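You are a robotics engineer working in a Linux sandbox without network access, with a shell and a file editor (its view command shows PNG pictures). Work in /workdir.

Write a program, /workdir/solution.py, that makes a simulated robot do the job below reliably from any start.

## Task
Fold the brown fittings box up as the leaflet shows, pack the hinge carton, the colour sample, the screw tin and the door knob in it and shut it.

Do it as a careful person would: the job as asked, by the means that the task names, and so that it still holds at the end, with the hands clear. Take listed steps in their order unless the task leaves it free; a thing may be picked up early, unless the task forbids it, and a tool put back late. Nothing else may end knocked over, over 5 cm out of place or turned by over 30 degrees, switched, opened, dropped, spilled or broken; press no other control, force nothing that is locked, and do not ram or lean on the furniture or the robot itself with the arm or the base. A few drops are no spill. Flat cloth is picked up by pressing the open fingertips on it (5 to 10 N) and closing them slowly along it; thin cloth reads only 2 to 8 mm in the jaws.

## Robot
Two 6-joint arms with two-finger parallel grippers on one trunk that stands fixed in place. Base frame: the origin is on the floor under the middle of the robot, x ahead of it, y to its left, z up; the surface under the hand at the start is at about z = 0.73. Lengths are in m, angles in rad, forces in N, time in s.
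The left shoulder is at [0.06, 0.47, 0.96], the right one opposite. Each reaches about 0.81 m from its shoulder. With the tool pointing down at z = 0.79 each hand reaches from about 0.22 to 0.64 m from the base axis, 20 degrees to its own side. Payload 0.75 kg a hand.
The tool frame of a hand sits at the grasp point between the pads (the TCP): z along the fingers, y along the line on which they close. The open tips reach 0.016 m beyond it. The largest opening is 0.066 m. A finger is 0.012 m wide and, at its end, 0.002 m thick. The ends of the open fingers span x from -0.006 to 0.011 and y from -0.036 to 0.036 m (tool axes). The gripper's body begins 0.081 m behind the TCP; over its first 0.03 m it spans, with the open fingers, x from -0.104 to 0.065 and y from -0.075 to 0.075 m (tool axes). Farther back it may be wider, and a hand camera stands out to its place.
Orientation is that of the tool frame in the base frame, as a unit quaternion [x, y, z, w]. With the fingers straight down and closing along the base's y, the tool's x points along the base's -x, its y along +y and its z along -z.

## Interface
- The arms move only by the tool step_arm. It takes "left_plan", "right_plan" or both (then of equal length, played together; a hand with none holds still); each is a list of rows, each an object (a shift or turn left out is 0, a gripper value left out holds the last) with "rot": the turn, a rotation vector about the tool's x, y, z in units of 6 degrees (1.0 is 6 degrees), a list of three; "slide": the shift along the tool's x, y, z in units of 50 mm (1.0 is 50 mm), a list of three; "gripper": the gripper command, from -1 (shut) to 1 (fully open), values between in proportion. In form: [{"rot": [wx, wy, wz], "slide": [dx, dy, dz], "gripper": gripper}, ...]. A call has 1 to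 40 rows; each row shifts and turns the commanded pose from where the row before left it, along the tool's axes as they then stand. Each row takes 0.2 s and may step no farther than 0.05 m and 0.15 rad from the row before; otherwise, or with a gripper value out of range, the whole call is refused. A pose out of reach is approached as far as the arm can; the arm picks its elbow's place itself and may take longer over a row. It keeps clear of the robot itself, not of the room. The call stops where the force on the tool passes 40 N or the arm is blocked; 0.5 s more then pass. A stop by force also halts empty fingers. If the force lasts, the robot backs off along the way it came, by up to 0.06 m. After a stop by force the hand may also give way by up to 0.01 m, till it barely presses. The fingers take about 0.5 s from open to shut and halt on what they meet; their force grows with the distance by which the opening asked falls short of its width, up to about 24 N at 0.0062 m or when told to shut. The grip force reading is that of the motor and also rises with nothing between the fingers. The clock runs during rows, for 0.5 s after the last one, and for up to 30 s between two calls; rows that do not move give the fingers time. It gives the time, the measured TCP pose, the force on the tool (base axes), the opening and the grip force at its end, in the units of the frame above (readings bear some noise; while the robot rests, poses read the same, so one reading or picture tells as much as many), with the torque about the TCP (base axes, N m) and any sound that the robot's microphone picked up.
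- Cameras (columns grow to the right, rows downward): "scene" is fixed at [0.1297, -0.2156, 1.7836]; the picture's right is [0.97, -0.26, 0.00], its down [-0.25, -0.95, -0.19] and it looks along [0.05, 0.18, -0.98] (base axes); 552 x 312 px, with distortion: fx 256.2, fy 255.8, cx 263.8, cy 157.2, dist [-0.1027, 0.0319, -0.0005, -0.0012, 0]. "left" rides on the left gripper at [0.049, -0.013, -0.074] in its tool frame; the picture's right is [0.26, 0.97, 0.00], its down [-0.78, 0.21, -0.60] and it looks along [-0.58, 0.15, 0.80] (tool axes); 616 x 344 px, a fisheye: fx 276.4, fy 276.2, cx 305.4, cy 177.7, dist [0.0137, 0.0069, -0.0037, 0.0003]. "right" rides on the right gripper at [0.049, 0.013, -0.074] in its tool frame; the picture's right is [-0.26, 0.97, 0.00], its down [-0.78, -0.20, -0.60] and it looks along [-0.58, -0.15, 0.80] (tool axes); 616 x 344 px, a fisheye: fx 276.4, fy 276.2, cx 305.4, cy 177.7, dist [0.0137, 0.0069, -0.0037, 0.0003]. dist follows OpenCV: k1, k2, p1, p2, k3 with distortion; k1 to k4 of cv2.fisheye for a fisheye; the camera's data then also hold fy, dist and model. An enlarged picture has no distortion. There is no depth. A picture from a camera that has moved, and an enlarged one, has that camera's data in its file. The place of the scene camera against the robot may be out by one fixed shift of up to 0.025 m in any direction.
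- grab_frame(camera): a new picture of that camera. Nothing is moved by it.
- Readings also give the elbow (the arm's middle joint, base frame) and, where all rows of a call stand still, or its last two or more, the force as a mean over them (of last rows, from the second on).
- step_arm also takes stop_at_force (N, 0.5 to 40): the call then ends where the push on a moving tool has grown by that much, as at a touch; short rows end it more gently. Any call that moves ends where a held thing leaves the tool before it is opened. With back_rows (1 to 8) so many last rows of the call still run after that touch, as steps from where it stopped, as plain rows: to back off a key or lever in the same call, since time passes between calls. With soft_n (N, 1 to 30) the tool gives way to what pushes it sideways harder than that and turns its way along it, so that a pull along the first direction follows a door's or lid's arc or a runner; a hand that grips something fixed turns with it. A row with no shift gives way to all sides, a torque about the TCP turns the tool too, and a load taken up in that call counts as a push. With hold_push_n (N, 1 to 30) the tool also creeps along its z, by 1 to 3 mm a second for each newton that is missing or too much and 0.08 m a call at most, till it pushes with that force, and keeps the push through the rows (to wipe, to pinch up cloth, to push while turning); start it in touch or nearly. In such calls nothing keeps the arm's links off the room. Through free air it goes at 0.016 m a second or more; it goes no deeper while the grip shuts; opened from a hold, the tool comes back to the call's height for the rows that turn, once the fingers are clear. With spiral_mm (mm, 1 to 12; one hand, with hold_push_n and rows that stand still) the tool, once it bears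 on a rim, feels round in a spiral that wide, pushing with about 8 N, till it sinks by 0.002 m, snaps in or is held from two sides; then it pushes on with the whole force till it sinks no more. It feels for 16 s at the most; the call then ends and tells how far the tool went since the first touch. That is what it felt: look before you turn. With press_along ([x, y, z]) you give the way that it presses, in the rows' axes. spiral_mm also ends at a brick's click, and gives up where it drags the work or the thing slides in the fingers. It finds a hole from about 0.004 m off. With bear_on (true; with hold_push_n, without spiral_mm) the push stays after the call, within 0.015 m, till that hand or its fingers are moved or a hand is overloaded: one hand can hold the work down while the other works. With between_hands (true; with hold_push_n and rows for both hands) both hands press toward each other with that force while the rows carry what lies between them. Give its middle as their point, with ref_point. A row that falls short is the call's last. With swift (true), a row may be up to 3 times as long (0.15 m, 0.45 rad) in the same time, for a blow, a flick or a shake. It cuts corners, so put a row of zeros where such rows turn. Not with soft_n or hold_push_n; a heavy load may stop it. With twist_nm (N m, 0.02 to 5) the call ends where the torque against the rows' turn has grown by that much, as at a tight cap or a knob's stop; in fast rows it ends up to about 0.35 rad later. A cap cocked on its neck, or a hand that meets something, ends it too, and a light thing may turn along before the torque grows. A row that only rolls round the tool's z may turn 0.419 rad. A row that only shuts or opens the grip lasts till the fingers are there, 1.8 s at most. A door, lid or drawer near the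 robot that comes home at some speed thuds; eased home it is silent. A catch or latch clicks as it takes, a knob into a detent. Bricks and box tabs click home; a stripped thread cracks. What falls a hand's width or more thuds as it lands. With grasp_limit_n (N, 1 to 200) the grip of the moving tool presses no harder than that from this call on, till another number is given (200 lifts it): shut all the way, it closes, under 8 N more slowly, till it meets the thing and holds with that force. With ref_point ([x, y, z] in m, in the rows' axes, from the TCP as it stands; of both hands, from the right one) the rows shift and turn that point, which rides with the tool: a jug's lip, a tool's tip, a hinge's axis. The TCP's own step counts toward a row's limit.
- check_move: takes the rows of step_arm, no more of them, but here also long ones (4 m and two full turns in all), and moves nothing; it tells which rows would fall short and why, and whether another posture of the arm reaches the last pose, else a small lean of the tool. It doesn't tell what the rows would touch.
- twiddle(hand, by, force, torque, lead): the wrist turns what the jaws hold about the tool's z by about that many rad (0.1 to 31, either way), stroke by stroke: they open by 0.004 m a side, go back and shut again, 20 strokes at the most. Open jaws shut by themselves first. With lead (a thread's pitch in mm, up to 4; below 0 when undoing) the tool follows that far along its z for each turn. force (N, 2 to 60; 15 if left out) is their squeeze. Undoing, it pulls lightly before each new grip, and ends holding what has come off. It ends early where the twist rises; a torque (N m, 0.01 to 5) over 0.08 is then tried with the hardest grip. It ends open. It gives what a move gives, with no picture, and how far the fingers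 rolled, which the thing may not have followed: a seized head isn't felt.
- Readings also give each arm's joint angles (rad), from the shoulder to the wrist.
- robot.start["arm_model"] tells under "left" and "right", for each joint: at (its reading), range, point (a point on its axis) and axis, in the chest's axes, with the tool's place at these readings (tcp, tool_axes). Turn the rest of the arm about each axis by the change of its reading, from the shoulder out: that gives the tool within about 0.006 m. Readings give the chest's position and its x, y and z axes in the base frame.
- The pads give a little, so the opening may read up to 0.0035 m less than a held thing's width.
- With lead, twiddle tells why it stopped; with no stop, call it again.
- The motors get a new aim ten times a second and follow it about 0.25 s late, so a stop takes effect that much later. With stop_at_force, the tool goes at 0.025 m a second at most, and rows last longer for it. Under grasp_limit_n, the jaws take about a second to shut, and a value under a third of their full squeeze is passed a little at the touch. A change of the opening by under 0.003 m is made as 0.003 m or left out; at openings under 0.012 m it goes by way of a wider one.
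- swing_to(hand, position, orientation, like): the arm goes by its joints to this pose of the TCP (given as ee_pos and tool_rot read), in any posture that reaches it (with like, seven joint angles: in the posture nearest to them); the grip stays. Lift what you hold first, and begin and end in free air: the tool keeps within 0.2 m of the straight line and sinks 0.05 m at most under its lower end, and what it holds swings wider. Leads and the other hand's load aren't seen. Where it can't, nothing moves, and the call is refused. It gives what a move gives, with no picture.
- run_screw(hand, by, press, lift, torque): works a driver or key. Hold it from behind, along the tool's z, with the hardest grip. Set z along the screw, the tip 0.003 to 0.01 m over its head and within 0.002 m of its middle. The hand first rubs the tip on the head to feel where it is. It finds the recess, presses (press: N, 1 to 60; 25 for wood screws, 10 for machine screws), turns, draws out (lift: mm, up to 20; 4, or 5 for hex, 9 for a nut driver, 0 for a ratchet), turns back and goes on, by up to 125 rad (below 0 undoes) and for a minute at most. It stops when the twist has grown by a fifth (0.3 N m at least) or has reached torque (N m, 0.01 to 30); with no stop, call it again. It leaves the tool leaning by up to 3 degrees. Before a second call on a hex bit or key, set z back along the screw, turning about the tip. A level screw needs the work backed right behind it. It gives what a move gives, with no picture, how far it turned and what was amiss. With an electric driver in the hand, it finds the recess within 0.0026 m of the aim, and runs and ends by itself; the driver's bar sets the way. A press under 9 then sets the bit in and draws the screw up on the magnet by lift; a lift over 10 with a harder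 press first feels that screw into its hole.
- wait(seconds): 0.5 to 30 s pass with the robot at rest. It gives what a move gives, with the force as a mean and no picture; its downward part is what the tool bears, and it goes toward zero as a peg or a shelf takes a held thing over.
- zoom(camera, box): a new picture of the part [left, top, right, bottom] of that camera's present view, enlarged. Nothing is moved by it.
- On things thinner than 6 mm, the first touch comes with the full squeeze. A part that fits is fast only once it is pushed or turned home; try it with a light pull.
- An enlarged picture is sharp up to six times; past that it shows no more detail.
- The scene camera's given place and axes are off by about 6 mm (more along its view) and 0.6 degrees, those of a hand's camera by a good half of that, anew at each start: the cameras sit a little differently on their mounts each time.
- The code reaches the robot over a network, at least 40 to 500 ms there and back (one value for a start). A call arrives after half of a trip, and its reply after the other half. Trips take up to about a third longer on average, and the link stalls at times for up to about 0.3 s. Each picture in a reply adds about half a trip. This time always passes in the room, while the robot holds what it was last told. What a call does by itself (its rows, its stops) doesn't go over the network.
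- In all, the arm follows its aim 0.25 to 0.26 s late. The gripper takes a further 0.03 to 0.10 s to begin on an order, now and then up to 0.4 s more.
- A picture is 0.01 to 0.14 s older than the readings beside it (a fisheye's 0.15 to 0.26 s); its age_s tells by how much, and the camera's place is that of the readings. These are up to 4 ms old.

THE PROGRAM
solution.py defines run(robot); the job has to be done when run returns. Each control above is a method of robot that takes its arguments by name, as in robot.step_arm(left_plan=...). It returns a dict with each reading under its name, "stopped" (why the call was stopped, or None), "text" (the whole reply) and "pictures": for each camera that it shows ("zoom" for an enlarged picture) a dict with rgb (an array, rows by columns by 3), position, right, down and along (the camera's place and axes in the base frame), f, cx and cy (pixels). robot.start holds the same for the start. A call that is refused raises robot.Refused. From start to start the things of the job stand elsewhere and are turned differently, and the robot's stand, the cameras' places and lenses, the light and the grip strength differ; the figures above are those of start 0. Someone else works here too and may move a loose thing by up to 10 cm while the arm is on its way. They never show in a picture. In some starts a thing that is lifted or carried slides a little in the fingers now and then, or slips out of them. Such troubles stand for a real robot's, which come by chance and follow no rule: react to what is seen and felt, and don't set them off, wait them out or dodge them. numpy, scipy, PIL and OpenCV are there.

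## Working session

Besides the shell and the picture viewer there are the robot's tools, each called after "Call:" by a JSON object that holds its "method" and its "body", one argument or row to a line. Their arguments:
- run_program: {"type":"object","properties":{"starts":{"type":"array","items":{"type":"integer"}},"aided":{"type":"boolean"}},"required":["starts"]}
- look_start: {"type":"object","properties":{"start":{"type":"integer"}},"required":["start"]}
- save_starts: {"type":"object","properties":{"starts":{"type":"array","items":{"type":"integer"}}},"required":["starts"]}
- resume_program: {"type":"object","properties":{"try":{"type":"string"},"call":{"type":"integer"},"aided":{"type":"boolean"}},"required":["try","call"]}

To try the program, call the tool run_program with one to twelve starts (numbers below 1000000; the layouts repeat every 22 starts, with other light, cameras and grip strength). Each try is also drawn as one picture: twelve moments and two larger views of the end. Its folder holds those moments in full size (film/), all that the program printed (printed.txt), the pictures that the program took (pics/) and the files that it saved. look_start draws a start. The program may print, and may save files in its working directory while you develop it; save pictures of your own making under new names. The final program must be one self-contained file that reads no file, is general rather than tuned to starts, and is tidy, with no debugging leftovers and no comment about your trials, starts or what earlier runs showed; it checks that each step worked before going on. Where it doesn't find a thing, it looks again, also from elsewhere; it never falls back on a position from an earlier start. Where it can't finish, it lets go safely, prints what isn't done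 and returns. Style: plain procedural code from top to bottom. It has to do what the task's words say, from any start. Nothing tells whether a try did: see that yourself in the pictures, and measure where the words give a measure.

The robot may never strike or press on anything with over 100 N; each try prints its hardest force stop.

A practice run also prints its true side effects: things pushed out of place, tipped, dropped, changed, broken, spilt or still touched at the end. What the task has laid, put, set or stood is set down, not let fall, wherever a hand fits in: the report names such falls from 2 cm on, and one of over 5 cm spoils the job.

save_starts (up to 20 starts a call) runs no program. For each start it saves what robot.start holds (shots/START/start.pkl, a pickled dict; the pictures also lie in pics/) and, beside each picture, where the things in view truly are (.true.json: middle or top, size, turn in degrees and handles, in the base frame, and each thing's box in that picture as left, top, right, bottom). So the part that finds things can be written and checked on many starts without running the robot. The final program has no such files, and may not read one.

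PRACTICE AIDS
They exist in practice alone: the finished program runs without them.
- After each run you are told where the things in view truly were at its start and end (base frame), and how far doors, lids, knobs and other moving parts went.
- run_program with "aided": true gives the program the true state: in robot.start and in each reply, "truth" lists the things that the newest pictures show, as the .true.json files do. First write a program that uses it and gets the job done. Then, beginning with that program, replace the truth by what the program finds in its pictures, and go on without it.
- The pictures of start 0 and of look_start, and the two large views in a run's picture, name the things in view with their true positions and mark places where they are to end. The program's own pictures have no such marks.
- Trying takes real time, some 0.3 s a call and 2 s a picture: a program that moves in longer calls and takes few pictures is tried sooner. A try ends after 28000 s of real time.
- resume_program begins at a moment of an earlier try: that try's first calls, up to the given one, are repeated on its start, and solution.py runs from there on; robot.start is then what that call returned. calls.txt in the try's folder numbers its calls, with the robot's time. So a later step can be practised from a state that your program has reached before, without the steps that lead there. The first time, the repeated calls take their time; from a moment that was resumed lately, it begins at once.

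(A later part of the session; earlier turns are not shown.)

Call:
{"method": "run_program", "body": {
  "starts": [210,211,212,213,214,215,216,217,218,219,220,221]
}}

```text
start 210: the program ran to its end; ended at 1183 s after 899 calls; force stops 0; side effects: none; picture: runs/105_start210/film.png
truly, at the start (base frame, m): brown fittings box middle [0.429, -0.101, 0.731], turned 149.0 degrees; hinge carton middle [0.587, -0.526, 0.741], turned -83.0 degrees; brown fittings box inside top [0.428, -0.102, 0.733], turned 149.0 degrees; colour sample middle [0.411, -0.476, 0.739], turned -148.0 degrees; screw tin middle [0.41, 0.239, 0.74], turned -109.0 degrees; door knob middle [0.564, 0.251, 0.741], turned 51.0 degrees; brown fittings box left lid wing middle [0.404, -0.346, 0.731], turned to 0.0 degrees (shut 90.0, open 0.0); brown fittings box lid middle [0.314, -0.288, 0.731], turned to 0.0 degrees (shut 90.0, open 0.0); brown fittings box left back ear middle [0.47, -0.257, 0.731], turned to 0.0 degrees (shut 90.0, open 0.0); brown fittings box back wall middle [0.37, -0.196, 0.731], turned to -0.0 degrees (shut 90.0, open 0.0); brown fittings box lid flap middle [0.261, -0.375, 0.731], turned to 0.0 degrees (shut 90.0, open 0.0); brown fittings box right front ear middle [0.388, 0.056, 0.731], turned to -0.0 degrees (shut 90.0, open 0.0); brown fittings box right side middle [0.329, -0.039, 0.731], turned to 0.0 degrees (shut 90.0, open 0.0); brown fittings box right lid wing middle [0.222, -0.235, 0.731], turned to 0.0 degrees (shut 90.0, open 0.0); brown fittings box front wall middle [0.487, -0.005, 0.731], turned to -0.0 degrees (shut 90.0, open 0.0); brown fittings box wall top middle [0.502, 0.02, 0.731], turned to -0.0 degrees (shut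 90.0, open 0.0)
truly, at the end (base frame, m): brown fittings box middle [0.392, 0.062, 0.731], turned -178.0 degrees; brown fittings box inside top [0.392, 0.06, 0.733], turned -178.0 degrees; brown fittings box wall top middle [0.389, 0.145, 0.783], turned to 84.7 degrees (shut 90.0, open 0.0); brown fittings box back wall middle [0.396, -0.026, 0.757], turned to 87.7 degrees (shut 90.0, open 0.0); brown fittings box front wall middle [0.389, 0.149, 0.757], turned to 89.5 degrees (shut 90.0, open 0.0); brown fittings box right back ear middle [0.333, -0.024, 0.757], turned to 89.5 degrees (shut 90.0, open 0.0); brown fittings box inner wall middle [0.389, 0.142, 0.758], turned to 94.5 degrees (shut 90.0, open 0.0); brown fittings box lid flap middle [0.389, 0.137, 0.756], turned to 85.5 degrees (shut 90.0, open 0.0); brown fittings box lid middle [0.393, 0.055, 0.78], turned to 94.3 degrees (shut 90.0, open 0.0); brown fittings box right lid wing middle [0.308, 0.054, 0.76], turned to 97.7 degrees (shut 90.0, open 0.0); brown fittings box right side middle [0.301, 0.058, 0.757], turned to 90.1 degrees (shut 90.0, open 0.0); brown fittings box left lid wing middle [0.479, 0.061, 0.76], turned to 91.0 degrees (shut 90.0, open 0.0); brown fittings box left side middle [0.484, 0.065, 0.757], turned to 89.9 degrees (shut 90.0, open 0.0); leaflet middle [0.732, -0.033, 0.863], turned -87.0 degrees
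truly, parts that move: brown fittings box left lid wing turns from 90 (shut) to 0 (open) degrees: 0 at the start, -0.6 to 156.5 on the way, 91 at the end; brown fittings box lid turns from 90 (shut) to 0 (open) degrees: 0 at the start, -9 to 94.3 on the way, 94.3 at the end; brown fittings box left back ear turns from 90 (shut) to 0 (open) degrees: 0 at the start, -28.3 to 149.2 on the way, 89.5 at the end; brown fittings box back wall turns from 90 (shut) to 0 (open) degrees: -0 at the start, -0.4 to 90.5 on the way, 87.7 at the end; brown fittings box lid flap turns from 90 (shut) to 0 (open) degrees: 0 at the start, -19.4 to 108.5 on the way, 85.5 at the end; brown fittings box right front ear turns from 90 (shut) to 0 (open) degrees: -0 at the start, -40.1 to 150.1 on the way, 89.6 at the end; brown fittings box right side turns from 90 (shut) to 0 (open) degrees: 0 at the start, 0 to 149.7 on the way, 90.1 at the end; brown fittings box right lid wing turns from 90 (shut) to 0 (open) degrees: 0 at the start, 0 to 165.6 on the way, 97.7 at the end

start 211: the program ran to its end; ended at 1471 s after 952 calls; force stops 0; side effects: none; picture: runs/105_start211/film.png
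truly, at the start (base frame, m): brown fittings box middle [0.387, 0.058, 0.731], turned -166.0 degrees; hinge carton middle [0.615, -0.352, 0.741], turned -7.0 degrees; brown fittings box inside top [0.388, 0.056, 0.733], turned -166.0 degrees; colour sample middle [0.284, -0.324, 0.739], turned -117.0 degrees; screw tin middle [0.318, 0.322, 0.74], turned -111.0 degrees; door knob middle [0.635, 0.336, 0.741], turned -99.0 degrees; brown fittings box left front ear middle [0.473, 0.195, 0.731], turned to -0.0 degrees (shut 90.0, open 0.0); brown fittings box inner wall middle [0.346, 0.222, 0.731], turned to -0.0 degrees (shut 90.0, open 0.0); brown fittings box wall top middle [0.353, 0.195, 0.731], turned to -0.0 degrees (shut 90.0, open 0.0); brown fittings box front wall middle [0.36, 0.167, 0.731], turned to -0.0 degrees (shut 90.0, open 0.0); brown fittings box left side middle [0.501, 0.086, 0.731], turned to 0.0 degrees (shut 90.0, open 0.0); brown fittings box right back ear middle [0.301, -0.079, 0.731], turned to 0.0 degrees (shut 90.0, open 0.0); brown fittings box right lid wing middle [0.338, -0.184, 0.731], turned to 0.0 degrees (shut 90.0, open 0.0); brown fittings box right side middle [0.274, 0.029, 0.731], turned to 0.0 degrees (shut 90.0, open 0.0); brown fittings box right front ear middle [0.246, 0.139, 0.731], turned to -0.0 degrees (shut 90.0, open 0.0); brown fittings box back wall middle [0.414, -0.051, 0.731], turned to -0.0 degrees (shut 90.0, open 0.0)
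truly, at the end (base frame, m): brown fittings box middle [0.394, 0.045, 0.731], turned -179.0 degrees; brown fittings box inside top [0.394, 0.043, 0.733], turned -179.0 degrees; brown fittings box wall top middle [0.392, 0.129, 0.783], turned to 83.3 degrees (shut 90.0, open 0.0); brown fittings box front wall middle [0.392, 0.132, 0.757], turned to 89.5 degrees (shut 90.0, open 0.0); brown fittings box back wall middle [0.396, -0.042, 0.757], turned to 87.7 degrees (shut 90.0, open 0.0); brown fittings box inner wall middle [0.392, 0.125, 0.758], turned to 95.8 degrees (shut 90.0, open 0.0); brown fittings box lid flap middle [0.393, 0.12, 0.755], turned to 85.1 degrees (shut 90.0, open 0.0); brown fittings box right back ear middle [0.333, -0.04, 0.757], turned to 89.5 degrees (shut 90.0, open 0.0); brown fittings box lid middle [0.394, 0.038, 0.779], turned to 94.6 degrees (shut 90.0, open 0.0); brown fittings box right lid wing middle [0.308, 0.039, 0.759], turned to 93.5 degrees (shut 90.0, open 0.0); brown fittings box right side middle [0.303, 0.043, 0.757], turned to 90.0 degrees (shut 90.0, open 0.0); brown fittings box left lid wing middle [0.48, 0.042, 0.759], turned to 94.1 degrees (shut 90.0, open 0.0); brown fittings box left side middle [0.486, 0.047, 0.757], turned to 89.9 degrees (shut 90.0, open 0.0); leaflet middle [0.729, -0.005, 0.863], turned -79.0 degrees; concealed hinge middle [0.325, -0.615, 0.752], turned -90.0 degrees; concealed hinge middle [0.445, -0.615, 0.752], turned -90.0 degrees
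truly, parts that move: brown fittings box left front ear turns from 90 (shut) to 0 (open) degrees: -0 at the start, -37.9 to 151 on the way, 89.6 at the end; brown fittings box inner wall turns from 90 (shut) to 0 (open) degrees: -0 at the start, -0 to 110 on the way, 95.8 at the end; brown fittings box wall top turns from 90 (shut) to 0 (open) degrees: -0 at the start, -0 to 97.5 on the way, 83.3 at the end; brown fittings box front wall turns from 90 (shut) to 0 (open) degrees: -0 at the start, -0 to 90.5 on the way, 89.5 at the end; brown fittings box left side turns from 90 (shut) to 0 (open) degrees: 0 at the start, 0 to 148.9 on the way, 89.9 at the end; brown fittings box right back ear turns from 90 (shut) to 0 (open) degrees: 0 at the start, -42.8 to 149.8 on the way, 89.5 at the end; brown fittings box right lid wing turns from 90 (shut) to 0 (open) degrees: 0 at the start, 0 to 157.2 on the way, 93.5 at the end; brown fittings box right side turns from 90 (shut) to 0 (open) degrees: 0 at the start, 0 to 150.1 on the way, 90 at the end

start 212: the program ran to its end; ended at 1571 s after 868 calls; force stops 0; side effects: none; picture: runs/105_start212/film.png
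truly, at the start (base frame, m): brown fittings box middle [0.472, -0.04, 0.731], turned 8.0 degrees; hinge carton middle [0.4, -0.347, 0.741], turned -176.0 degrees; brown fittings box inside top [0.472, -0.039, 0.733], turned 8.0 degrees; colour sample middle [0.407, -0.491, 0.739], turned -162.0 degrees; screw tin middle [0.644, 0.297, 0.74], turned 150.0 degrees; door knob middle [0.441, 0.34, 0.741], turned -84.0 degrees; brown fittings box left back ear middle [0.341, 0.054, 0.731], turned to 0.0 degrees (shut 90.0, open 0.0); brown fittings box left lid wing middle [0.336, 0.165, 0.731], turned to 0.0 degrees (shut 90.0, open 0.0); brown fittings box left side middle [0.356, -0.057, 0.731], turned to 0.0 degrees (shut 90.0, open 0.0); brown fittings box left front ear middle [0.372, -0.168, 0.731], turned to -0.0 degrees (shut 90.0, open 0.0); brown fittings box back wall middle [0.457, 0.071, 0.731], turned to -0.0 degrees (shut 90.0, open 0.0); brown fittings box lid middle [0.442, 0.177, 0.731], turned to 0.0 degrees (shut 90.0, open 0.0); brown fittings box front wall middle [0.488, -0.151, 0.731], turned to -0.0 degrees (shut 90.0, open 0.0); brown fittings box lid flap middle [0.427, 0.278, 0.731], turned to 0.0 degrees (shut 90.0, open 0.0); brown fittings box wall top middle [0.492, -0.18, 0.731], turned to -0.0 degrees (shut 90.0, open 0.0); brown fittings box inner wall middle [0.496, -0.208, 0.731], turned to -0.0 degrees (shut 90.0, open 0.0)
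truly, at the end (base frame, m): brown fittings box middle [0.391, -0.059, 0.731], turned -2.0 degrees; brown fittings box inside top [0.391, -0.057, 0.733], turned -2.0 degrees; brown fittings box wall top middle [0.389, -0.143, 0.783], turned to 87.2 degrees (shut 90.0, open 0.0); brown fittings box back wall middle [0.394, 0.029, 0.757], turned to 87.7 degrees (shut 90.0, open 0.0); brown fittings box front wall middle [0.388, -0.146, 0.757], turned to 89.4 degrees (shut 90.0, open 0.0); brown fittings box left back ear middle [0.331, 0.026, 0.757], turned to 89.5 degrees (shut 90.0, open 0.0); brown fittings box inner wall middle [0.389, -0.139, 0.758], turned to 92.0 degrees (shut 90.0, open 0.0); brown fittings box lid flap middle [0.389, -0.134, 0.755], turned to 85.2 degrees (shut 90.0, open 0.0); brown fittings box lid middle [0.391, -0.052, 0.779], turned to 94.6 degrees (shut 90.0, open 0.0); brown fittings box left lid wing middle [0.306, -0.052, 0.759], turned to 94.6 degrees (shut 90.0, open 0.0); brown fittings box left side middle [0.3, -0.056, 0.757], turned to 89.8 degrees (shut 90.0, open 0.0); brown fittings box right lid wing middle [0.476, -0.057, 0.759], turned to 96.7 degrees (shut 90.0, open 0.0); brown fittings box right side middle [0.482, -0.062, 0.757], turned to 91.1 degrees (shut 90.0, open 0.0); concealed hinge middle [0.425, -0.665, 0.752], turned -90.0 degrees; hinge holder middle [0.483, -0.665, 0.742], turned -90.0 degrees; concealed hinge middle [0.545, -0.665, 0.752], turned -90.0 degrees
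truly, parts that move: brown fittings box left back ear turns from 90 (shut) to 0 (open) degrees: 0 at the start, -66.7 to 150.9 on the way, 89.5 at the end; brown fittings box left lid wing turns from 90 (shut) to 0 (open) degrees: 0 at the start, 0 to 160.7 on the way, 94.6 at the end; brown fittings box left side turns from 90 (shut) to 0 (open) degrees: 0 at the start, -0.2 to 157 on the way, 89.8 at the end; brown fittings box left front ear turns from 90 (shut) to 0 (open) degrees: -0 at the start, -66.8 to 150.5 on the way, 89.6 at the end; brown fittings box back wall turns from 90 (shut) to 0 (open) degrees: -0 at the start, -1.1 to 90.5 on the way, 87.7 at the end; brown fittings box lid turns from 90 (shut) to 0 (open) degrees: 0 at the start, -8.3 to 94.6 on the way, 94.6 at the end; brown fittings box front wall turns from 90 (shut) to 0 (open) degrees: -0 at the start, -0 to 90.5 on the way, 89.4 at the end; brown fittings box lid flap turns from 90 (shut) to 0 (open) degrees: 0 at the start, -19.7 to 109.7 on the way, 85.2 at the end

start 213: the program ran to its end; ended at 1249 s after 922 calls; force stops 0; side effects: none; picture: runs/105_start213/film.png
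truly, at the start (base frame, m): brown fittings box middle [0.398, 0.07, 0.731], turned -17.0 degrees; hinge carton middle [0.493, -0.29, 0.741], turned 0.0 degrees; brown fittings box inside top [0.399, 0.072, 0.733], turned -17.0 degrees; colour sample middle [0.373, -0.345, 0.739], turned -113.0 degrees; screw tin middle [0.429, 0.47, 0.74], turned -33.0 degrees; door knob middle [0.279, 0.425, 0.741], turned 146.0 degrees; brown fittings box left lid wing middle [0.362, 0.314, 0.731], turned to 0.0 degrees (shut 90.0, open 0.0); brown fittings box lid middle [0.463, 0.279, 0.731], turned to 0.0 degrees (shut 90.0, open 0.0); brown fittings box lid flap middle [0.494, 0.377, 0.731], turned to 0.0 degrees (shut 90.0, open 0.0); brown fittings box back wall middle [0.431, 0.177, 0.731], turned to -0.0 degrees (shut 90.0, open 0.0); brown fittings box left back ear middle [0.32, 0.212, 0.731], turned to 0.0 degrees (shut 90.0, open 0.0); brown fittings box right lid wing middle [0.566, 0.251, 0.731], turned to 0.0 degrees (shut 90.0, open 0.0); brown fittings box left front ear middle [0.253, -0.003, 0.731], turned to -0.0 degrees (shut 90.0, open 0.0); brown fittings box inner wall middle [0.347, -0.092, 0.731], turned to -0.0 degrees (shut 90.0, open 0.0); brown fittings box wall top middle [0.356, -0.065, 0.731], turned to -0.0 degrees (shut 90.0, open 0.0); brown fittings box front wall middle [0.365, -0.037, 0.731], turned to -0.0 degrees (shut 90.0, open 0.0)
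truly, at the end (base frame, m): brown fittings box middle [0.39, -0.057, 0.731], turned -2.0 degrees; brown fittings box inside top [0.39, -0.055, 0.733], turned -2.0 degrees; brown fittings box wall top middle [0.387, -0.14, 0.783], turned to 85.2 degrees (shut 90.0, open 0.0); brown fittings box front wall middle [0.387, -0.144, 0.757], turned to 89.5 degrees (shut 90.0, open 0.0); brown fittings box back wall middle [0.394, 0.031, 0.757], turned to 87.7 degrees (shut 90.0, open 0.0); brown fittings box inner wall middle [0.387, -0.137, 0.758], turned to 94.0 degrees (shut 90.0, open 0.0); brown fittings box lid flap middle [0.388, -0.132, 0.755], turned to 85.1 degrees (shut 90.0, open 0.0); concealed hinge middle [0.325, -0.515, 0.752], turned -90.0 degrees; brown fittings box lid middle [0.391, -0.05, 0.779], turned to 94.6 degrees (shut 90.0, open 0.0); hinge holder middle [0.383, -0.515, 0.742], turned -90.0 degrees; concealed hinge middle [0.445, -0.515, 0.752], turned -90.0 degrees; brown fittings box left lid wing middle [0.305, -0.049, 0.759], turned to 92.9 degrees (shut 90.0, open 0.0); brown fittings box left side middle [0.299, -0.053, 0.757], turned to 90.0 degrees (shut 90.0, open 0.0); brown fittings box right lid wing middle [0.476, -0.056, 0.759], turned to 94.1 degrees (shut 90.0, open 0.0); brown fittings box right side middle [0.482, -0.06, 0.757], turned to 89.9 degrees (shut 90.0, open 0.0); leaflet middle [0.683, 0.013, 0.863], turned -106.0 degrees
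truly, parts that move: brown fittings box left lid wing turns from 90 (shut) to 0 (open) degrees: 0 at the start, -0.1 to 155.9 on the way, 92.9 at the end; brown fittings box lid turns from 90 (shut) to 0 (open) degrees: 0 at the start, -8.2 to 94.6 on the way, 94.6 at the end; brown fittings box lid flap turns from 90 (shut) to 0 (open) degrees: 0 at the start, -20.1 to 112.6 on the way, 85.1 at the end; brown fittings box back wall turns from 90 (shut) to 0 (open) degrees: -0 at the start, -0.7 to 90.5 on the way, 87.7 at the end; brown fittings box left back ear turns from 90 (shut) to 0 (open) degrees: 0 at the start, -46.2 to 149.6 on the way, 89.5 at the end; brown fittings box right lid wing turns from 90 (shut) to 0 (open) degrees: 0 at the start, 0 to 162.7 on the way, 94.1 at the end; brown fittings box left front ear turns from 90 (shut) to 0 (open) degrees: -0 at the start, -46.2 to 150 on the way, 89.6 at the end; brown fittings box inner wall turns from 90 (shut) to 0 (open) degrees: -0 at the start, -0 to 110.3 on the way, 94 at the end

start 214: the program ran to its end; ended at 1758 s after 1026 calls; force stops 0; side effects: none; picture: runs/105_start214/film.png
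truly, at the start (base frame, m): brown fittings box middle [0.444, 0.048, 0.731], turned 179.0 degrees; hinge carton middle [0.316, -0.281, 0.741], turned -166.0 degrees; brown fittings box inside top [0.444, 0.046, 0.733], turned 179.0 degrees; colour sample middle [0.359, -0.386, 0.739], turned 152.0 degrees; screw tin middle [0.326, 0.383, 0.74], turned -176.0 degrees; door knob middle [0.423, 0.372, 0.741], turned -70.0 degrees; brown fittings box right front ear middle [0.328, 0.161, 0.731], turned to -0.0 degrees (shut 90.0, open 0.0); brown fittings box wall top middle [0.445, 0.189, 0.731], turned to -0.0 degrees (shut 90.0, open 0.0); brown fittings box inner wall middle [0.445, 0.217, 0.731], turned to -0.0 degrees (shut 90.0, open 0.0); brown fittings box front wall middle [0.445, 0.16, 0.731], turned to -0.0 degrees (shut 90.0, open 0.0); brown fittings box right back ear middle [0.326, -0.063, 0.731], turned to 0.0 degrees (shut 90.0, open 0.0); brown fittings box right side middle [0.327, 0.049, 0.731], turned to 0.0 degrees (shut 90.0, open 0.0); brown fittings box right lid wing middle [0.335, -0.174, 0.731], turned to 0.0 degrees (shut 90.0, open 0.0); brown fittings box left front ear middle [0.562, 0.159, 0.731], turned to -0.0 degrees (shut 90.0, open 0.0); brown fittings box back wall middle [0.443, -0.065, 0.731], turned to -0.0 degrees (shut 90.0, open 0.0); brown fittings box lid middle [0.442, -0.172, 0.731], turned to 0.0 degrees (shut 90.0, open 0.0)
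truly, at the end (base frame, m): brown fittings box middle [0.39, 0.058, 0.731], turned -177.0 degrees; brown fittings box inside top [0.39, 0.056, 0.733], turned -177.0 degrees; brown fittings box wall top middle [0.386, 0.141, 0.783], turned to 87.0 degrees (shut 90.0, open 0.0); brown fittings box front wall middle [0.385, 0.145, 0.757], turned to 89.4 degrees (shut 90.0, open 0.0); brown fittings box back wall middle [0.395, -0.03, 0.757], turned to 87.7 degrees (shut 90.0, open 0.0); brown fittings box inner wall middle [0.386, 0.137, 0.758], turned to 92.2 degrees (shut 90.0, open 0.0); brown fittings box right back ear middle [0.332, -0.029, 0.757], turned to 89.5 degrees (shut 90.0, open 0.0); brown fittings box lid flap middle [0.386, 0.133, 0.756], turned to 85.5 degrees (shut 90.0, open 0.0); brown fittings box lid middle [0.391, 0.051, 0.78], turned to 94.3 degrees (shut 90.0, open 0.0); brown fittings box right lid wing middle [0.307, 0.049, 0.76], turned to 99.1 degrees (shut 90.0, open 0.0); brown fittings box right side middle [0.299, 0.053, 0.757], turned to 89.9 degrees (shut 90.0, open 0.0); brown fittings box left lid wing middle [0.475, 0.058, 0.76], turned to 95.9 degrees (shut 90.0, open 0.0); brown fittings box left side middle [0.482, 0.063, 0.757], turned to 89.6 degrees (shut 90.0, open 0.0); leaflet middle [0.745, -0.117, 0.863], turned -105.0 degrees
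truly, parts that move: brown fittings box right front ear turns from 90 (shut) to 0 (open) degrees: -0 at the start, -52.7 to 149.4 on the way, 89.6 at the end; brown fittings box wall top turns from 90 (shut) to 0 (open) degrees: -0 at the start, -0 to 97.7 on the way, 87 at the end; brown fittings box inner wall turns from 90 (shut) to 0 (open) degrees: -0 at the start, -0 to 108.2 on the way, 92.2 at the end; brown fittings box front wall turns from 90 (shut) to 0 (open) degrees: -0 at the start, -0 to 90.5 on the way, 89.4 at the end; brown fittings box right back ear turns from 90 (shut) to 0 (open) degrees: 0 at the start, -52.6 to 150.2 on the way, 89.5 at the end; brown fittings box right side turns from 90 (shut) to 0 (open) degrees: 0 at the start, 0 to 152.9 on the way, 89.9 at the end; brown fittings box right lid wing turns from 90 (shut) to 0 (open) degrees: 0 at the start, 0 to 167.6 on the way, 99.1 at the end; brown fittings box left front ear turns from 90 (shut) to 0 (open) degrees: -0 at the start, -27.9 to 150.2 on the way, 89.6 at the end

start 215: the program ran to its end; ended at 1575 s after 946 calls; force stops 0; side effects: none; picture: runs/105_start215/film.png
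truly, at the start (base frame, m): brown fittings box middle [0.45, 0.001, 0.731], turned 2.0 degrees; hinge carton middle [0.543, -0.343, 0.741], turned -22.0 degrees; brown fittings box inside top [0.45, 0.002, 0.733], turned 2.0 degrees; colour sample middle [0.399, -0.352, 0.739], turned -62.0 degrees; screw tin middle [0.363, 0.417, 0.74], turned 93.0 degrees; door knob middle [0.479, 0.399, 0.741], turned -15.0 degrees; brown fittings box left front ear middle [0.338, -0.116, 0.731], turned to -0.0 degrees (shut 90.0, open 0.0); brown fittings box inner wall middle [0.457, -0.169, 0.731], turned to -0.0 degrees (shut 90.0, open 0.0); brown fittings box wall top middle [0.456, -0.14, 0.731], turned to -0.0 degrees (shut 90.0, open 0.0); brown fittings box front wall middle [0.455, -0.111, 0.731], turned to -0.0 degrees (shut 90.0, open 0.0); brown fittings box left back ear middle [0.329, 0.108, 0.731], turned to 0.0 degrees (shut 90.0, open 0.0); brown fittings box left lid wing middle [0.335, 0.219, 0.731], turned to 0.0 degrees (shut 90.0, open 0.0); brown fittings box back wall middle [0.446, 0.113, 0.731], turned to -0.0 degrees (shut 90.0, open 0.0); brown fittings box left side middle [0.333, -0.004, 0.731], turned to 0.0 degrees (shut 90.0, open 0.0); brown fittings box lid middle [0.442, 0.22, 0.731], turned to 0.0 degrees (shut 90.0, open 0.0); brown fittings box right front ear middle [0.572, -0.107, 0.731], turned to -0.0 degrees (shut 90.0, open 0.0)
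truly, at the end (base frame, m): brown fittings box middle [0.4, -0.051, 0.731], turned -1.0 degrees; brown fittings box inside top [0.4, -0.049, 0.733], turned -1.0 degrees; brown fittings box wall top middle [0.399, -0.134, 0.783], turned to 86.5 degrees (shut 90.0, open 0.0); brown fittings box back wall middle [0.402, 0.037, 0.757], turned to 87.7 degrees (shut 90.0, open 0.0); brown fittings box front wall middle [0.399, -0.138, 0.757], turned to 89.5 degrees (shut 90.0, open 0.0); brown fittings box inner wall middle [0.399, -0.13, 0.758], turned to 92.6 degrees (shut 90.0, open 0.0); brown fittings box lid flap middle [0.399, -0.126, 0.756], turned to 85.4 degrees (shut 90.0, open 0.0); brown fittings box lid middle [0.401, -0.044, 0.78], turned to 94.3 degrees (shut 90.0, open 0.0); brown fittings box left lid wing middle [0.316, -0.045, 0.76], turned to 97.3 degrees (shut 90.0, open 0.0); brown fittings box left side middle [0.309, -0.049, 0.757], turned to 90.3 degrees (shut 90.0, open 0.0); brown fittings box right lid wing middle [0.485, -0.047, 0.76], turned to 98.2 degrees (shut 90.0, open 0.0); brown fittings box right side middle [0.492, -0.052, 0.757], turned to 90.9 degrees (shut 90.0, open 0.0); concealed hinge middle [0.425, -0.565, 0.752], turned -90.0 degrees; hinge holder middle [0.483, -0.565, 0.742], turned -90.0 degrees; concealed hinge middle [0.545, -0.565, 0.752], turned -90.0 degrees; leaflet middle [0.749, 0.108, 0.863], turned -95.0 degrees
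truly, parts that move: brown fittings box left front ear turns from 90 (shut) to 0 (open) degrees: -0 at the start, -55 to 150.9 on the way, 89.6 at the end; brown fittings box inner wall turns from 90 (shut) to 0 (open) degrees: -0 at the start, -0 to 108.2 on the way, 92.6 at the end; brown fittings box wall top turns from 90 (shut) to 0 (open) degrees: -0 at the start, -0 to 98 on the way, 86.5 at the end; brown fittings box front wall turns from 90 (shut) to 0 (open) degrees: -0 at the start, -0 to 90.5 on the way, 89.5 at the end; brown fittings box left back ear turns from 90 (shut) to 0 (open) degrees: 0 at the start, -55 to 150.1 on the way, 89.5 at the end; brown fittings box left lid wing turns from 90 (shut) to 0 (open) degrees: 0 at the start, -0.1 to 172 on the way, 97.3 at the end; brown fittings box back wall turns from 90 (shut) to 0 (open) degrees: -0 at the start, -3.8 to 90.5 on the way, 87.7 at the end; brown fittings box left side turns from 90 (shut) to 0 (open) degrees: 0 at the start, -0.2 to 153.6 on the way, 90.3 at the end

start 216: the program ran to its end; ended at 1551 s after 924 calls; force stops 0; side effects: none; picture: runs/105_start216/film.png
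truly, at the start (base frame, m): brown fittings box middle [0.389, -0.012, 0.731], turned -178.0 degrees; hinge carton middle [0.282, -0.553, 0.741], turned 124.0 degrees; brown fittings box inside top [0.389, -0.014, 0.733], turned -178.0 degrees; colour sample middle [0.344, -0.447, 0.739], turned 98.0 degrees; screw tin middle [0.621, 0.158, 0.74], turned -161.0 degrees; door knob middle [0.352, 0.238, 0.741], turned -169.0 degrees; brown fittings box lid flap middle [0.399, -0.334, 0.731], turned to 0.0 degrees (shut 90.0, open 0.0); brown fittings box front wall middle [0.386, 0.1, 0.731], turned to -0.0 degrees (shut 90.0, open 0.0); brown fittings box wall top middle [0.385, 0.129, 0.731], turned to -0.0 degrees (shut 90.0, open 0.0); brown fittings box right front ear middle [0.269, 0.097, 0.731], turned to -0.0 degrees (shut 90.0, open 0.0); brown fittings box left lid wing middle [0.503, -0.231, 0.731], turned to 0.0 degrees (shut 90.0, open 0.0); brown fittings box right side middle [0.272, -0.016, 0.731], turned to 0.0 degrees (shut 90.0, open 0.0); brown fittings box inner wall middle [0.384, 0.157, 0.731], turned to -0.0 degrees (shut 90.0, open 0.0); brown fittings box lid middle [0.396, -0.231, 0.731], turned to 0.0 degrees (shut 90.0, open 0.0); brown fittings box left front ear middle [0.503, 0.104, 0.731], turned to -0.0 degrees (shut 90.0, open 0.0); brown fittings box left side middle [0.506, -0.008, 0.731], turned to 0.0 degrees (shut 90.0, open 0.0)
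truly, at the end (base frame, m): brown fittings box middle [0.39, 0.045, 0.731], turned -179.0 degrees; brown fittings box inside top [0.39, 0.043, 0.733], turned -179.0 degrees; brown fittings box wall top middle [0.388, 0.129, 0.783], turned to 84.9 degrees (shut 90.0, open 0.0); brown fittings box back wall middle [0.392, -0.042, 0.757], turned to 87.7 degrees (shut 90.0, open 0.0); brown fittings box front wall middle [0.388, 0.132, 0.757], turned to 89.5 degrees (shut 90.0, open 0.0); brown fittings box inner wall middle [0.388, 0.125, 0.758], turned to 94.2 degrees (shut 90.0, open 0.0); brown fittings box lid flap middle [0.388, 0.12, 0.755], turned to 85.1 degrees (shut 90.0, open 0.0); brown fittings box lid middle [0.39, 0.038, 0.779], turned to 94.6 degrees (shut 90.0, open 0.0); brown fittings box right lid wing middle [0.304, 0.039, 0.759], turned to 94.3 degrees (shut 90.0, open 0.0); brown fittings box right side middle [0.298, 0.043, 0.757], turned to 89.9 degrees (shut 90.0, open 0.0); brown fittings box left lid wing middle [0.477, 0.043, 0.759], turned to 89.5 degrees (shut 90.0, open 0.0); brown fittings box left side middle [0.481, 0.047, 0.757], turned to 89.9 degrees (shut 90.0, open 0.0); leaflet middle [0.729, -0.166, 0.863], turned -97.0 degrees
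truly, parts that move: brown fittings box lid flap turns from 90 (shut) to 0 (open) degrees: 0 at the start, -19 to 105.4 on the way, 85.1 at the end; brown fittings box front wall turns from 90 (shut) to 0 (open) degrees: -0 at the start, -0 to 90.5 on the way, 89.5 at the end; brown fittings box wall top turns from 90 (shut) to 0 (open) degrees: -0 at the start, -0 to 97.7 on the way, 84.9 at the end; brown fittings box right front ear turns from 90 (shut) to 0 (open) degrees: -0 at the start, -44.8 to 150.9 on the way, 89.6 at the end; brown fittings box left lid wing turns from 90 (shut) to 0 (open) degrees: 0 at the start, 0 to 172 on the way, 89.5 at the end; brown fittings box right side turns from 90 (shut) to 0 (open) degrees: 0 at the start, 0 to 150.9 on the way, 89.9 at the end; brown fittings box inner wall turns from 90 (shut) to 0 (open) degrees: -0 at the start, -0 to 109.9 on the way, 94.2 at the end; brown fittings box lid turns from 90 (shut) to 0 (open) degrees: 0 at the start, -10.6 to 94.7 on the way, 94.6 at the end

start 217: the program ran to its end; ended at 1156 s after 871 calls; force stops 0; side effects: none; picture: runs/105_start217/film.png
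truly, at the start (base frame, m): brown fittings box middle [0.435, 0.098, 0.731], turned -175.0 degrees; hinge carton middle [0.612, -0.325, 0.741], turned 136.0 degrees; brown fittings box inside top [0.436, 0.097, 0.733], turned -175.0 degrees; colour sample middle [0.377, -0.427, 0.739], turned -26.0 degrees; screw tin middle [0.292, 0.348, 0.74], turned -79.0 degrees; door knob middle [0.602, 0.325, 0.741], turned 171.0 degrees; brown fittings box wall top middle [0.422, 0.239, 0.731], turned to -0.0 degrees (shut 90.0, open 0.0); brown fittings box front wall middle [0.425, 0.21, 0.731], turned to -0.0 degrees (shut 90.0, open 0.0); brown fittings box inner wall middle [0.419, 0.267, 0.731], turned to -0.0 degrees (shut 90.0, open 0.0); brown fittings box right front ear middle [0.308, 0.199, 0.731], turned to -0.0 degrees (shut 90.0, open 0.0); brown fittings box left front ear middle [0.541, 0.221, 0.731], turned to -0.0 degrees (shut 90.0, open 0.0); brown fittings box right lid wing middle [0.35, -0.133, 0.731], turned to 0.0 degrees (shut 90.0, open 0.0); brown fittings box right side middle [0.319, 0.087, 0.731], turned to 0.0 degrees (shut 90.0, open 0.0); brown fittings box right back ear middle [0.329, -0.024, 0.731], turned to 0.0 degrees (shut 90.0, open 0.0); brown fittings box lid middle [0.456, -0.12, 0.731], turned to 0.0 degrees (shut 90.0, open 0.0); brown fittings box left side middle [0.552, 0.109, 0.731], turned to 0.0 degrees (shut 90.0, open 0.0)
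truly, at the end (base frame, m): brown fittings box middle [0.392, 0.049, 0.731], turned -178.0 degrees; brown fittings box inside top [0.392, 0.048, 0.733], turned -178.0 degrees; brown fittings box wall top middle [0.389, 0.133, 0.783], turned to 83.6 degrees (shut 90.0, open 0.0); brown fittings box front wall middle [0.389, 0.136, 0.757], turned to 89.5 degrees (shut 90.0, open 0.0); brown fittings box back wall middle [0.395, -0.038, 0.757], turned to 87.7 degrees (shut 90.0, open 0.0); brown fittings box inner wall middle [0.39, 0.129, 0.758], turned to 95.6 degrees (shut 90.0, open 0.0); brown fittings box right back ear middle [0.331, -0.036, 0.757], turned to 89.5 degrees (shut 90.0, open 0.0); brown fittings box lid flap middle [0.39, 0.125, 0.755], turned to 85.2 degrees (shut 90.0, open 0.0); brown fittings box lid middle [0.392, 0.042, 0.779], turned to 94.6 degrees (shut 90.0, open 0.0); brown fittings box right lid wing middle [0.307, 0.042, 0.759], turned to 96.3 degrees (shut 90.0, open 0.0); brown fittings box right side middle [0.3, 0.047, 0.757], turned to 89.9 degrees (shut 90.0, open 0.0); brown fittings box left lid wing middle [0.476, 0.048, 0.759], turned to 99.0 degrees (shut 90.0, open 0.0); brown fittings box left side middle [0.483, 0.052, 0.757], turned to 91.4 degrees (shut 90.0, open 0.0); concealed hinge middle [0.375, -0.565, 0.752], turned -90.0 degrees; hinge holder middle [0.433, -0.565, 0.742], turned -90.0 degrees; concealed hinge middle [0.495, -0.565, 0.752], turned -90.0 degrees
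truly, parts that move: brown fittings box wall top turns from 90 (shut) to 0 (open) degrees: -0 at the start, -0 to 97.9 on the way, 83.6 at the end; brown fittings box front wall turns from 90 (shut) to 0 (open) degrees: -0 at the start, -0 to 90.5 on the way, 89.5 at the end; brown fittings box inner wall turns from 90 (shut) to 0 (open) degrees: -0 at the start, -0 to 110 on the way, 95.6 at the end; brown fittings box right front ear turns from 90 (shut) to 0 (open) degrees: -0 at the start, -35.2 to 149.4 on the way, 89.6 at the end; brown fittings box left front ear turns from 90 (shut) to 0 (open) degrees: -0 at the start, -52.8 to 151 on the way, 89.6 at the end; brown fittings box right lid wing turns from 90 (shut) to 0 (open) degrees: 0 at the start, 0 to 165.7 on the way, 96.3 at the end; brown fittings box right side turns from 90 (shut) to 0 (open) degrees: 0 at the start, 0 to 148.3 on the way, 89.9 at the end; brown fittings box right back ear turns from 90 (shut) to 0 (open) degrees: 0 at the start, -35.1 to 149.7 on the way, 89.5 at the end

start 218: the program ran to its end; ended at 1392 s after 933 calls; force stops 0; side effects: none; picture: runs/105_start218/film.png
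truly, at the start (base frame, m): brown fittings box middle [0.449, 0.007, 0.731], turned -163.0 degrees; hinge carton middle [0.446, -0.473, 0.741], turned 98.0 degrees; brown fittings box inside top [0.449, 0.006, 0.733], turned -163.0 degrees; colour sample middle [0.29, -0.23, 0.739], turned 146.0 degrees; screw tin middle [0.32, 0.297, 0.74], turned -141.0 degrees; door knob middle [0.407, 0.303, 0.741], turned 1.0 degrees; brown fittings box right lid wing middle [0.412, -0.237, 0.731], turned to 0.0 degrees (shut 90.0, open 0.0); brown fittings box front wall middle [0.416, 0.115, 0.731], turned to -0.0 degrees (shut 90.0, open 0.0); brown fittings box wall top middle [0.407, 0.142, 0.731], turned to -0.0 degrees (shut 90.0, open 0.0); brown fittings box inner wall middle [0.399, 0.169, 0.731], turned to -0.0 degrees (shut 90.0, open 0.0); brown fittings box lid middle [0.513, -0.202, 0.731], turned to 0.0 degrees (shut 90.0, open 0.0); brown fittings box right front ear middle [0.304, 0.08, 0.731], turned to -0.0 degrees (shut 90.0, open 0.0); brown fittings box right back ear middle [0.369, -0.134, 0.731], turned to 0.0 degrees (shut 90.0, open 0.0); brown fittings box lid flap middle [0.543, -0.3, 0.731], turned to 0.0 degrees (shut 90.0, open 0.0); brown fittings box left front ear middle [0.528, 0.149, 0.731], turned to -0.0 degrees (shut 90.0, open 0.0); brown fittings box back wall middle [0.482, -0.1, 0.731], turned to -0.0 degrees (shut 90.0, open 0.0)
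truly, at the end (base frame, m): brown fittings box inside top [0.396, 0.041, 0.733], turned -177.0 degrees; brown fittings box wall top middle [0.392, 0.126, 0.783], turned to 84.8 degrees (shut 90.0, open 0.0); brown fittings box front wall middle [0.392, 0.13, 0.757], turned to 89.5 degrees (shut 90.0, open 0.0); brown fittings box back wall middle [0.4, -0.045, 0.757], turned to 87.7 degrees (shut 90.0, open 0.0); brown fittings box inner wall middle [0.392, 0.122, 0.758], turned to 94.3 degrees (shut 90.0, open 0.0); brown fittings box right back ear middle [0.337, -0.043, 0.757], turned to 89.5 degrees (shut 90.0, open 0.0); brown fittings box lid flap middle [0.392, 0.118, 0.755], turned to 85.1 degrees (shut 90.0, open 0.0); brown fittings box lid middle [0.396, 0.036, 0.779], turned to 94.6 degrees (shut 90.0, open 0.0); brown fittings box right lid wing middle [0.311, 0.034, 0.759], turned to 95.5 degrees (shut 90.0, open 0.0); brown fittings box right side middle [0.304, 0.039, 0.757], turned to 90.0 degrees (shut 90.0, open 0.0); brown fittings box left lid wing middle [0.482, 0.042, 0.759], turned to 93.2 degrees (shut 90.0, open 0.0); brown fittings box left side middle [0.487, 0.047, 0.757], turned to 91.0 degrees (shut 90.0, open 0.0); leaflet middle [0.722, 0.104, 0.863], turned -92.0 degrees; concealed hinge middle [0.445, -0.615, 0.752], turned -90.0 degrees; concealed hinge middle [0.325, -0.615, 0.752], turned -90.0 degrees; hinge holder middle [0.383, -0.615, 0.742], turned -90.0 degrees
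truly, parts that move: brown fittings box right lid wing turns from 90 (shut) to 0 (open) degrees: 0 at the start, 0 to 160.7 on the way, 95.5 at the end; brown fittings box front wall turns from 90 (shut) to 0 (open) degrees: -0 at the start, -0 to 90.5 on the way, 89.5 at the end; brown fittings box wall top turns from 90 (shut) to 0 (open) degrees: -0 at the start, -0 to 98 on the way, 84.8 at the end; brown fittings box inner wall turns from 90 (shut) to 0 (open) degrees: -0 at the start, -0 to 110.6 on the way, 94.3 at the end; brown fittings box lid turns from 90 (shut) to 0 (open) degrees: 0 at the start, -9.1 to 94.6 on the way, 94.6 at the end; brown fittings box right front ear turns from 90 (shut) to 0 (open) degrees: -0 at the start, -46 to 150 on the way, 89.6 at the end; brown fittings box right back ear turns from 90 (shut) to 0 (open) degrees: 0 at the start, -46 to 149.4 on the way, 89.5 at the end; brown fittings box lid flap turns from 90 (shut) to 0 (open) degrees: 0 at the start, -19.6 to 113.9 on the way, 85.1 at the end

start 219: the program ran to its end; ended at 1218 s after 938 calls; force stops 0; side effects: none; picture: runs/105_start219/film.png
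truly, at the start (base frame, m): brown fittings box middle [0.427, -0.13, 0.731], turned 11.0 degrees; hinge carton middle [0.299, -0.424, 0.741], turned 60.0 degrees; brown fittings box inside top [0.427, -0.128, 0.733], turned 11.0 degrees; colour sample middle [0.492, -0.596, 0.739], turned 87.0 degrees; screw tin middle [0.382, 0.292, 0.74], turned -176.0 degrees; door knob middle [0.24, 0.009, 0.741], turned 127.0 degrees; brown fittings box left back ear middle [0.291, -0.042, 0.731], turned to 0.0 degrees (shut 90.0, open 0.0); brown fittings box left lid wing middle [0.28, 0.068, 0.731], turned to 0.0 degrees (shut 90.0, open 0.0); brown fittings box back wall middle [0.405, -0.019, 0.731], turned to -0.0 degrees (shut 90.0, open 0.0); brown fittings box left side middle [0.312, -0.152, 0.731], turned to 0.0 degrees (shut 90.0, open 0.0); brown fittings box lid middle [0.385, 0.086, 0.731], turned to 0.0 degrees (shut 90.0, open 0.0); brown fittings box lid flap middle [0.365, 0.186, 0.731], turned to 0.0 degrees (shut 90.0, open 0.0); brown fittings box right back ear middle [0.52, 0.002, 0.731], turned to 0.0 degrees (shut 90.0, open 0.0); brown fittings box right lid wing middle [0.489, 0.109, 0.731], turned to 0.0 degrees (shut 90.0, open 0.0); brown fittings box left front ear middle [0.334, -0.262, 0.731], turned to -0.0 degrees (shut 90.0, open 0.0); brown fittings box inner wall middle [0.459, -0.296, 0.731], turned to -0.0 degrees (shut 90.0, open 0.0)
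truly, at the end (base frame, m): brown fittings box middle [0.4, -0.057, 0.731], turned -2.0 degrees; brown fittings box inside top [0.4, -0.056, 0.733], turned -2.0 degrees; brown fittings box wall top middle [0.396, -0.141, 0.783], turned to 87.0 degrees (shut 90.0, open 0.0); brown fittings box back wall middle [0.404, 0.03, 0.757], turned to 87.7 degrees (shut 90.0, open 0.0); brown fittings box front wall middle [0.396, -0.144, 0.757], turned to 89.4 degrees (shut 90.0, open 0.0); brown fittings box inner wall middle [0.396, -0.137, 0.758], turned to 92.2 degrees (shut 90.0, open 0.0); brown fittings box lid flap middle [0.397, -0.132, 0.755], turned to 85.1 degrees (shut 90.0, open 0.0); brown fittings box lid middle [0.4, -0.05, 0.779], turned to 94.6 degrees (shut 90.0, open 0.0); brown fittings box left lid wing middle [0.315, -0.049, 0.759], turned to 95.8 degrees (shut 90.0, open 0.0); brown fittings box left side middle [0.308, -0.053, 0.757], turned to 89.9 degrees (shut 90.0, open 0.0); brown fittings box right lid wing middle [0.484, -0.056, 0.759], turned to 98.5 degrees (shut 90.0, open 0.0); brown fittings box right side middle [0.491, -0.061, 0.757], turned to 90.3 degrees (shut 90.0, open 0.0); leaflet middle [0.71, -0.174, 0.863], turned -103.0 degrees; concealed hinge middle [0.325, -0.715, 0.752], turned -90.0 degrees; hinge holder middle [0.383, -0.715, 0.742], turned -90.0 degrees; concealed hinge middle [0.445, -0.715, 0.752], turned -90.0 degrees
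truly, parts that move: brown fittings box left back ear turns from 90 (shut) to 0 (open) degrees: 0 at the start, -51.2 to 150.1 on the way, 89.5 at the end; brown fittings box left lid wing turns from 90 (shut) to 0 (open) degrees: 0 at the start, -0.4 to 160.3 on the way, 95.8 at the end; brown fittings box back wall turns from 90 (shut) to 0 (open) degrees: -0 at the start, -1 to 90.5 on the way, 87.7 at the end; brown fittings box left side turns from 90 (shut) to 0 (open) degrees: 0 at the start, 0 to 152.5 on the way, 89.9 at the end; brown fittings box lid turns from 90 (shut) to 0 (open) degrees: 0 at the start, -11.2 to 94.6 on the way, 94.6 at the end; brown fittings box lid flap turns from 90 (shut) to 0 (open) degrees: 0 at the start, -18.4 to 114.2 on the way, 85.1 at the end; brown fittings box right back ear turns from 90 (shut) to 0 (open) degrees: 0 at the start, -49.4 to 151.6 on the way, 89.5 at the end; brown fittings box right lid wing turns from 90 (shut) to 0 (open) degrees: 0 at the start, -0.4 to 167.4 on the way, 98.5 at the end

start 220: the program ran to its end; ended at 1289 s after 900 calls; force stops 0; side effects: none; picture: runs/105_start220/film.png
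truly, at the start (base frame, m): brown fittings box middle [0.363, 0.109, 0.731], turned 170.0 degrees; hinge carton middle [0.381, -0.343, 0.741], turned -161.0 degrees; brown fittings box inside top [0.362, 0.107, 0.733], turned 170.0 degrees; colour sample middle [0.259, -0.364, 0.739], turned -144.0 degrees; screw tin middle [0.542, 0.311, 0.74], turned -99.0 degrees; door knob middle [0.316, 0.372, 0.741], turned 147.0 degrees; brown fittings box lid middle [0.326, -0.107, 0.731], turned to 0.0 degrees (shut 90.0, open 0.0); brown fittings box back wall middle [0.344, -0.002, 0.731], turned to -0.0 degrees (shut 90.0, open 0.0); brown fittings box left lid wing middle [0.431, -0.128, 0.731], turned to 0.0 degrees (shut 90.0, open 0.0); brown fittings box lid flap middle [0.309, -0.208, 0.731], turned to 0.0 degrees (shut 90.0, open 0.0); brown fittings box right lid wing middle [0.22, -0.093, 0.731], turned to 0.0 degrees (shut 90.0, open 0.0); brown fittings box left back ear middle [0.459, -0.021, 0.731], turned to 0.0 degrees (shut 90.0, open 0.0); brown fittings box right back ear middle [0.228, 0.018, 0.731], turned to 0.0 degrees (shut 90.0, open 0.0); brown fittings box right side middle [0.247, 0.128, 0.731], turned to 0.0 degrees (shut 90.0, open 0.0); brown fittings box left side middle [0.478, 0.089, 0.731], turned to 0.0 degrees (shut 90.0, open 0.0); brown fittings box right front ear middle [0.266, 0.239, 0.731], turned to -0.0 degrees (shut 90.0, open 0.0)
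truly, at the end (base frame, m): brown fittings box middle [0.391, 0.06, 0.731], turned -177.0 degrees; brown fittings box wall top middle [0.387, 0.143, 0.783], turned to 86.0 degrees (shut 90.0, open 0.0); brown fittings box front wall middle [0.387, 0.146, 0.757], turned to 89.5 degrees (shut 90.0, open 0.0); brown fittings box back wall middle [0.396, -0.028, 0.757], turned to 87.7 degrees (shut 90.0, open 0.0); brown fittings box inner wall middle [0.387, 0.139, 0.758], turned to 93.2 degrees (shut 90.0, open 0.0); brown fittings box right back ear middle [0.333, -0.027, 0.757], turned to 89.5 degrees (shut 90.0, open 0.0); brown fittings box lid flap middle [0.387, 0.135, 0.755], turned to 85.1 degrees (shut 90.0, open 0.0); brown fittings box lid middle [0.392, 0.053, 0.779], turned to 94.6 degrees (shut 90.0, open 0.0); brown fittings box right lid wing middle [0.307, 0.051, 0.759], turned to 95.7 degrees (shut 90.0, open 0.0); brown fittings box right side middle [0.3, 0.055, 0.757], turned to 89.9 degrees (shut 90.0, open 0.0); brown fittings box left lid wing middle [0.476, 0.06, 0.759], turned to 98.3 degrees (shut 90.0, open 0.0); brown fittings box left side middle [0.482, 0.065, 0.757], turned to 91.4 degrees (shut 90.0, open 0.0); leaflet middle [0.66, -0.016, 0.863], turned -82.0 degrees; concealed hinge middle [0.395, -0.565, 0.752], turned -90.0 degrees; hinge holder middle [0.333, -0.565, 0.742], turned -90.0 degrees; concealed hinge middle [0.275, -0.565, 0.752], turned -90.0 degrees
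truly, parts that move: brown fittings box lid turns from 90 (shut) to 0 (open) degrees: 0 at the start, -12.6 to 94.6 on the way, 94.6 at the end; brown fittings box back wall turns from 90 (shut) to 0 (open) degrees: -0 at the start, -0.8 to 90.5 on the way, 87.7 at the end; brown fittings box left lid wing turns from 90 (shut) to 0 (open) degrees: 0 at the start, -0.1 to 165.9 on the way, 98.3 at the end; brown fittings box lid flap turns from 90 (shut) to 0 (open) degrees: 0 at the start, -18.3 to 110.8 on the way, 85.1 at the end; brown fittings box right lid wing turns from 90 (shut) to 0 (open) degrees: 0 at the start, -0.1 to 166.2 on the way, 95.7 at the end; brown fittings box left back ear turns from 90 (shut) to 0 (open) degrees: 0 at the start, -63.2 to 152 on the way, 89.5 at the end; brown fittings box right back ear turns from 90 (shut) to 0 (open) degrees: 0 at the start, -48.3 to 150.3 on the way, 89.5 at the end; brown fittings box right side turns from 90 (shut) to 0 (open) degrees: 0 at the start, 0 to 151.9 on the way, 89.9 at the end

start 221: the program ran to its end; ended at 1278 s after 916 calls; force stops 0; side effects: none; picture: runs/105_start221/film.png
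truly, at the start (base frame, m): brown fittings box middle [0.42, -0.142, 0.731], turned -6.0 degrees; hinge carton middle [0.345, -0.581, 0.741], turned 133.0 degrees; brown fittings box inside top [0.42, -0.14, 0.733], turned -6.0 degrees; colour sample middle [0.445, -0.437, 0.739], turned -20.0 degrees; screw tin middle [0.317, 0.332, 0.74], turned -97.0 degrees; door knob middle [0.521, 0.244, 0.741], turned -120.0 degrees; brown fittings box left back ear middle [0.315, -0.019, 0.731], turned to 0.0 degrees (shut 90.0, open 0.0); brown fittings box inner wall middle [0.403, -0.311, 0.731], turned to -0.0 degrees (shut 90.0, open 0.0); brown fittings box left lid wing middle [0.336, 0.09, 0.731], turned to 0.0 degrees (shut 90.0, open 0.0); brown fittings box wall top middle [0.406, -0.283, 0.731], turned to -0.0 degrees (shut 90.0, open 0.0); brown fittings box front wall middle [0.409, -0.254, 0.731], turned to -0.0 degrees (shut 90.0, open 0.0); brown fittings box left front ear middle [0.292, -0.242, 0.731], turned to -0.0 degrees (shut 90.0, open 0.0); brown fittings box back wall middle [0.431, -0.03, 0.731], turned to -0.0 degrees (shut 90.0, open 0.0); brown fittings box left side middle [0.303, -0.13, 0.731], turned to 0.0 degrees (shut 90.0, open 0.0); brown fittings box lid middle [0.442, 0.076, 0.731], turned to 0.0 degrees (shut 90.0, open 0.0); brown fittings box right front ear middle [0.525, -0.266, 0.731], turned to -0.0 degrees (shut 90.0, open 0.0)
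truly, at the end (base frame, m): brown fittings box middle [0.397, -0.033, 0.731], turned -3.0 degrees; brown fittings box wall top middle [0.393, -0.117, 0.783], turned to 85.3 degrees (shut 90.0, open 0.0); brown fittings box front wall middle [0.393, -0.12, 0.757], turned to 89.5 degrees (shut 90.0, open 0.0); brown fittings box back wall middle [0.402, 0.054, 0.757], turned to 88.3 degrees (shut 90.0, open 0.0); brown fittings box inner wall middle [0.393, -0.113, 0.758], turned to 93.9 degrees (shut 90.0, open 0.0); brown fittings box left back ear middle [0.339, 0.053, 0.757], turned to 89.5 degrees (shut 90.0, open 0.0); brown fittings box lid flap middle [0.394, -0.109, 0.755], turned to 85.9 degrees (shut 90.0, open 0.0); brown fittings box lid middle [0.398, -0.027, 0.779], turned to 94.0 degrees (shut 90.0, open 0.0); brown fittings box left lid wing middle [0.313, -0.025, 0.759], turned to 97.5 degrees (shut 90.0, open 0.0); brown fittings box left side middle [0.306, -0.029, 0.757], turned to 90.3 degrees (shut 90.0, open 0.0); brown fittings box right lid wing middle [0.481, -0.033, 0.759], turned to 99.0 degrees (shut 90.0, open 0.0); brown fittings box right side middle [0.489, -0.038, 0.757], turned to 89.6 degrees (shut 90.0, open 0.0); leaflet middle [0.713, -0.088, 0.863], turned -99.0 degrees
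truly, parts that move: brown fittings box left back ear turns from 90 (shut) to 0 (open) degrees: 0 at the start, -43.5 to 149.9 on the way, 89.5 at the end; brown fittings box inner wall turns from 90 (shut) to 0 (open) degrees: -0 at the start, -0 to 109.5 on the way, 93.9 at the end; brown fittings box left lid wing turns from 90 (shut) to 0 (open) degrees: 0 at the start, 0 to 163.3 on the way, 97.5 at the end; brown fittings box wall top turns from 90 (shut) to 0 (open) degrees: -0 at the start, -0 to 97.8 on the way, 85.3 at the end; brown fittings box front wall turns from 90 (shut) to 0 (open) degrees: -0 at the start, -0 to 90.6 on the way, 89.5 at the end; brown fittings box left front ear turns from 90 (shut) to 0 (open) degrees: -0 at the start, -43.6 to 149.1 on the way, 89.6 at the end; brown fittings box back wall turns from 90 (shut) to 0 (open) degrees: -0 at the start, -0.5 to 90.5 on the way, 88.3 at the end; brown fittings box left side turns from 90 (shut) to 0 (open) degrees: 0 at the start, 0 to 150.6 on the way, 90.3 at the end
```

```bash
cd /workdir && for d in runs/105_start*; do echo "== $d"; cat $d/printed.txt; done; ls runs/105_start210 runs/105_start210/film
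```

```text
== runs/105_start210
== runs/105_start211
== runs/105_start212
== runs/105_start213
== runs/105_start214
== runs/105_start215
== runs/105_start216
== runs/105_start217
== runs/105_start218
== runs/105_start219
== runs/105_start220
== runs/105_start221
runs/105_start210:
calls.txt
film
film.png
pics
printed.txt
solution.py

runs/105_start210/film:
00_0s.png
01_38s.png
02_82s.png
03_133s.png
04_205s.png
05_283s.png
06_355s.png
07_500s.png
08_707s.png
09_878s.png
10_1029s.png
11_1183s.png
```

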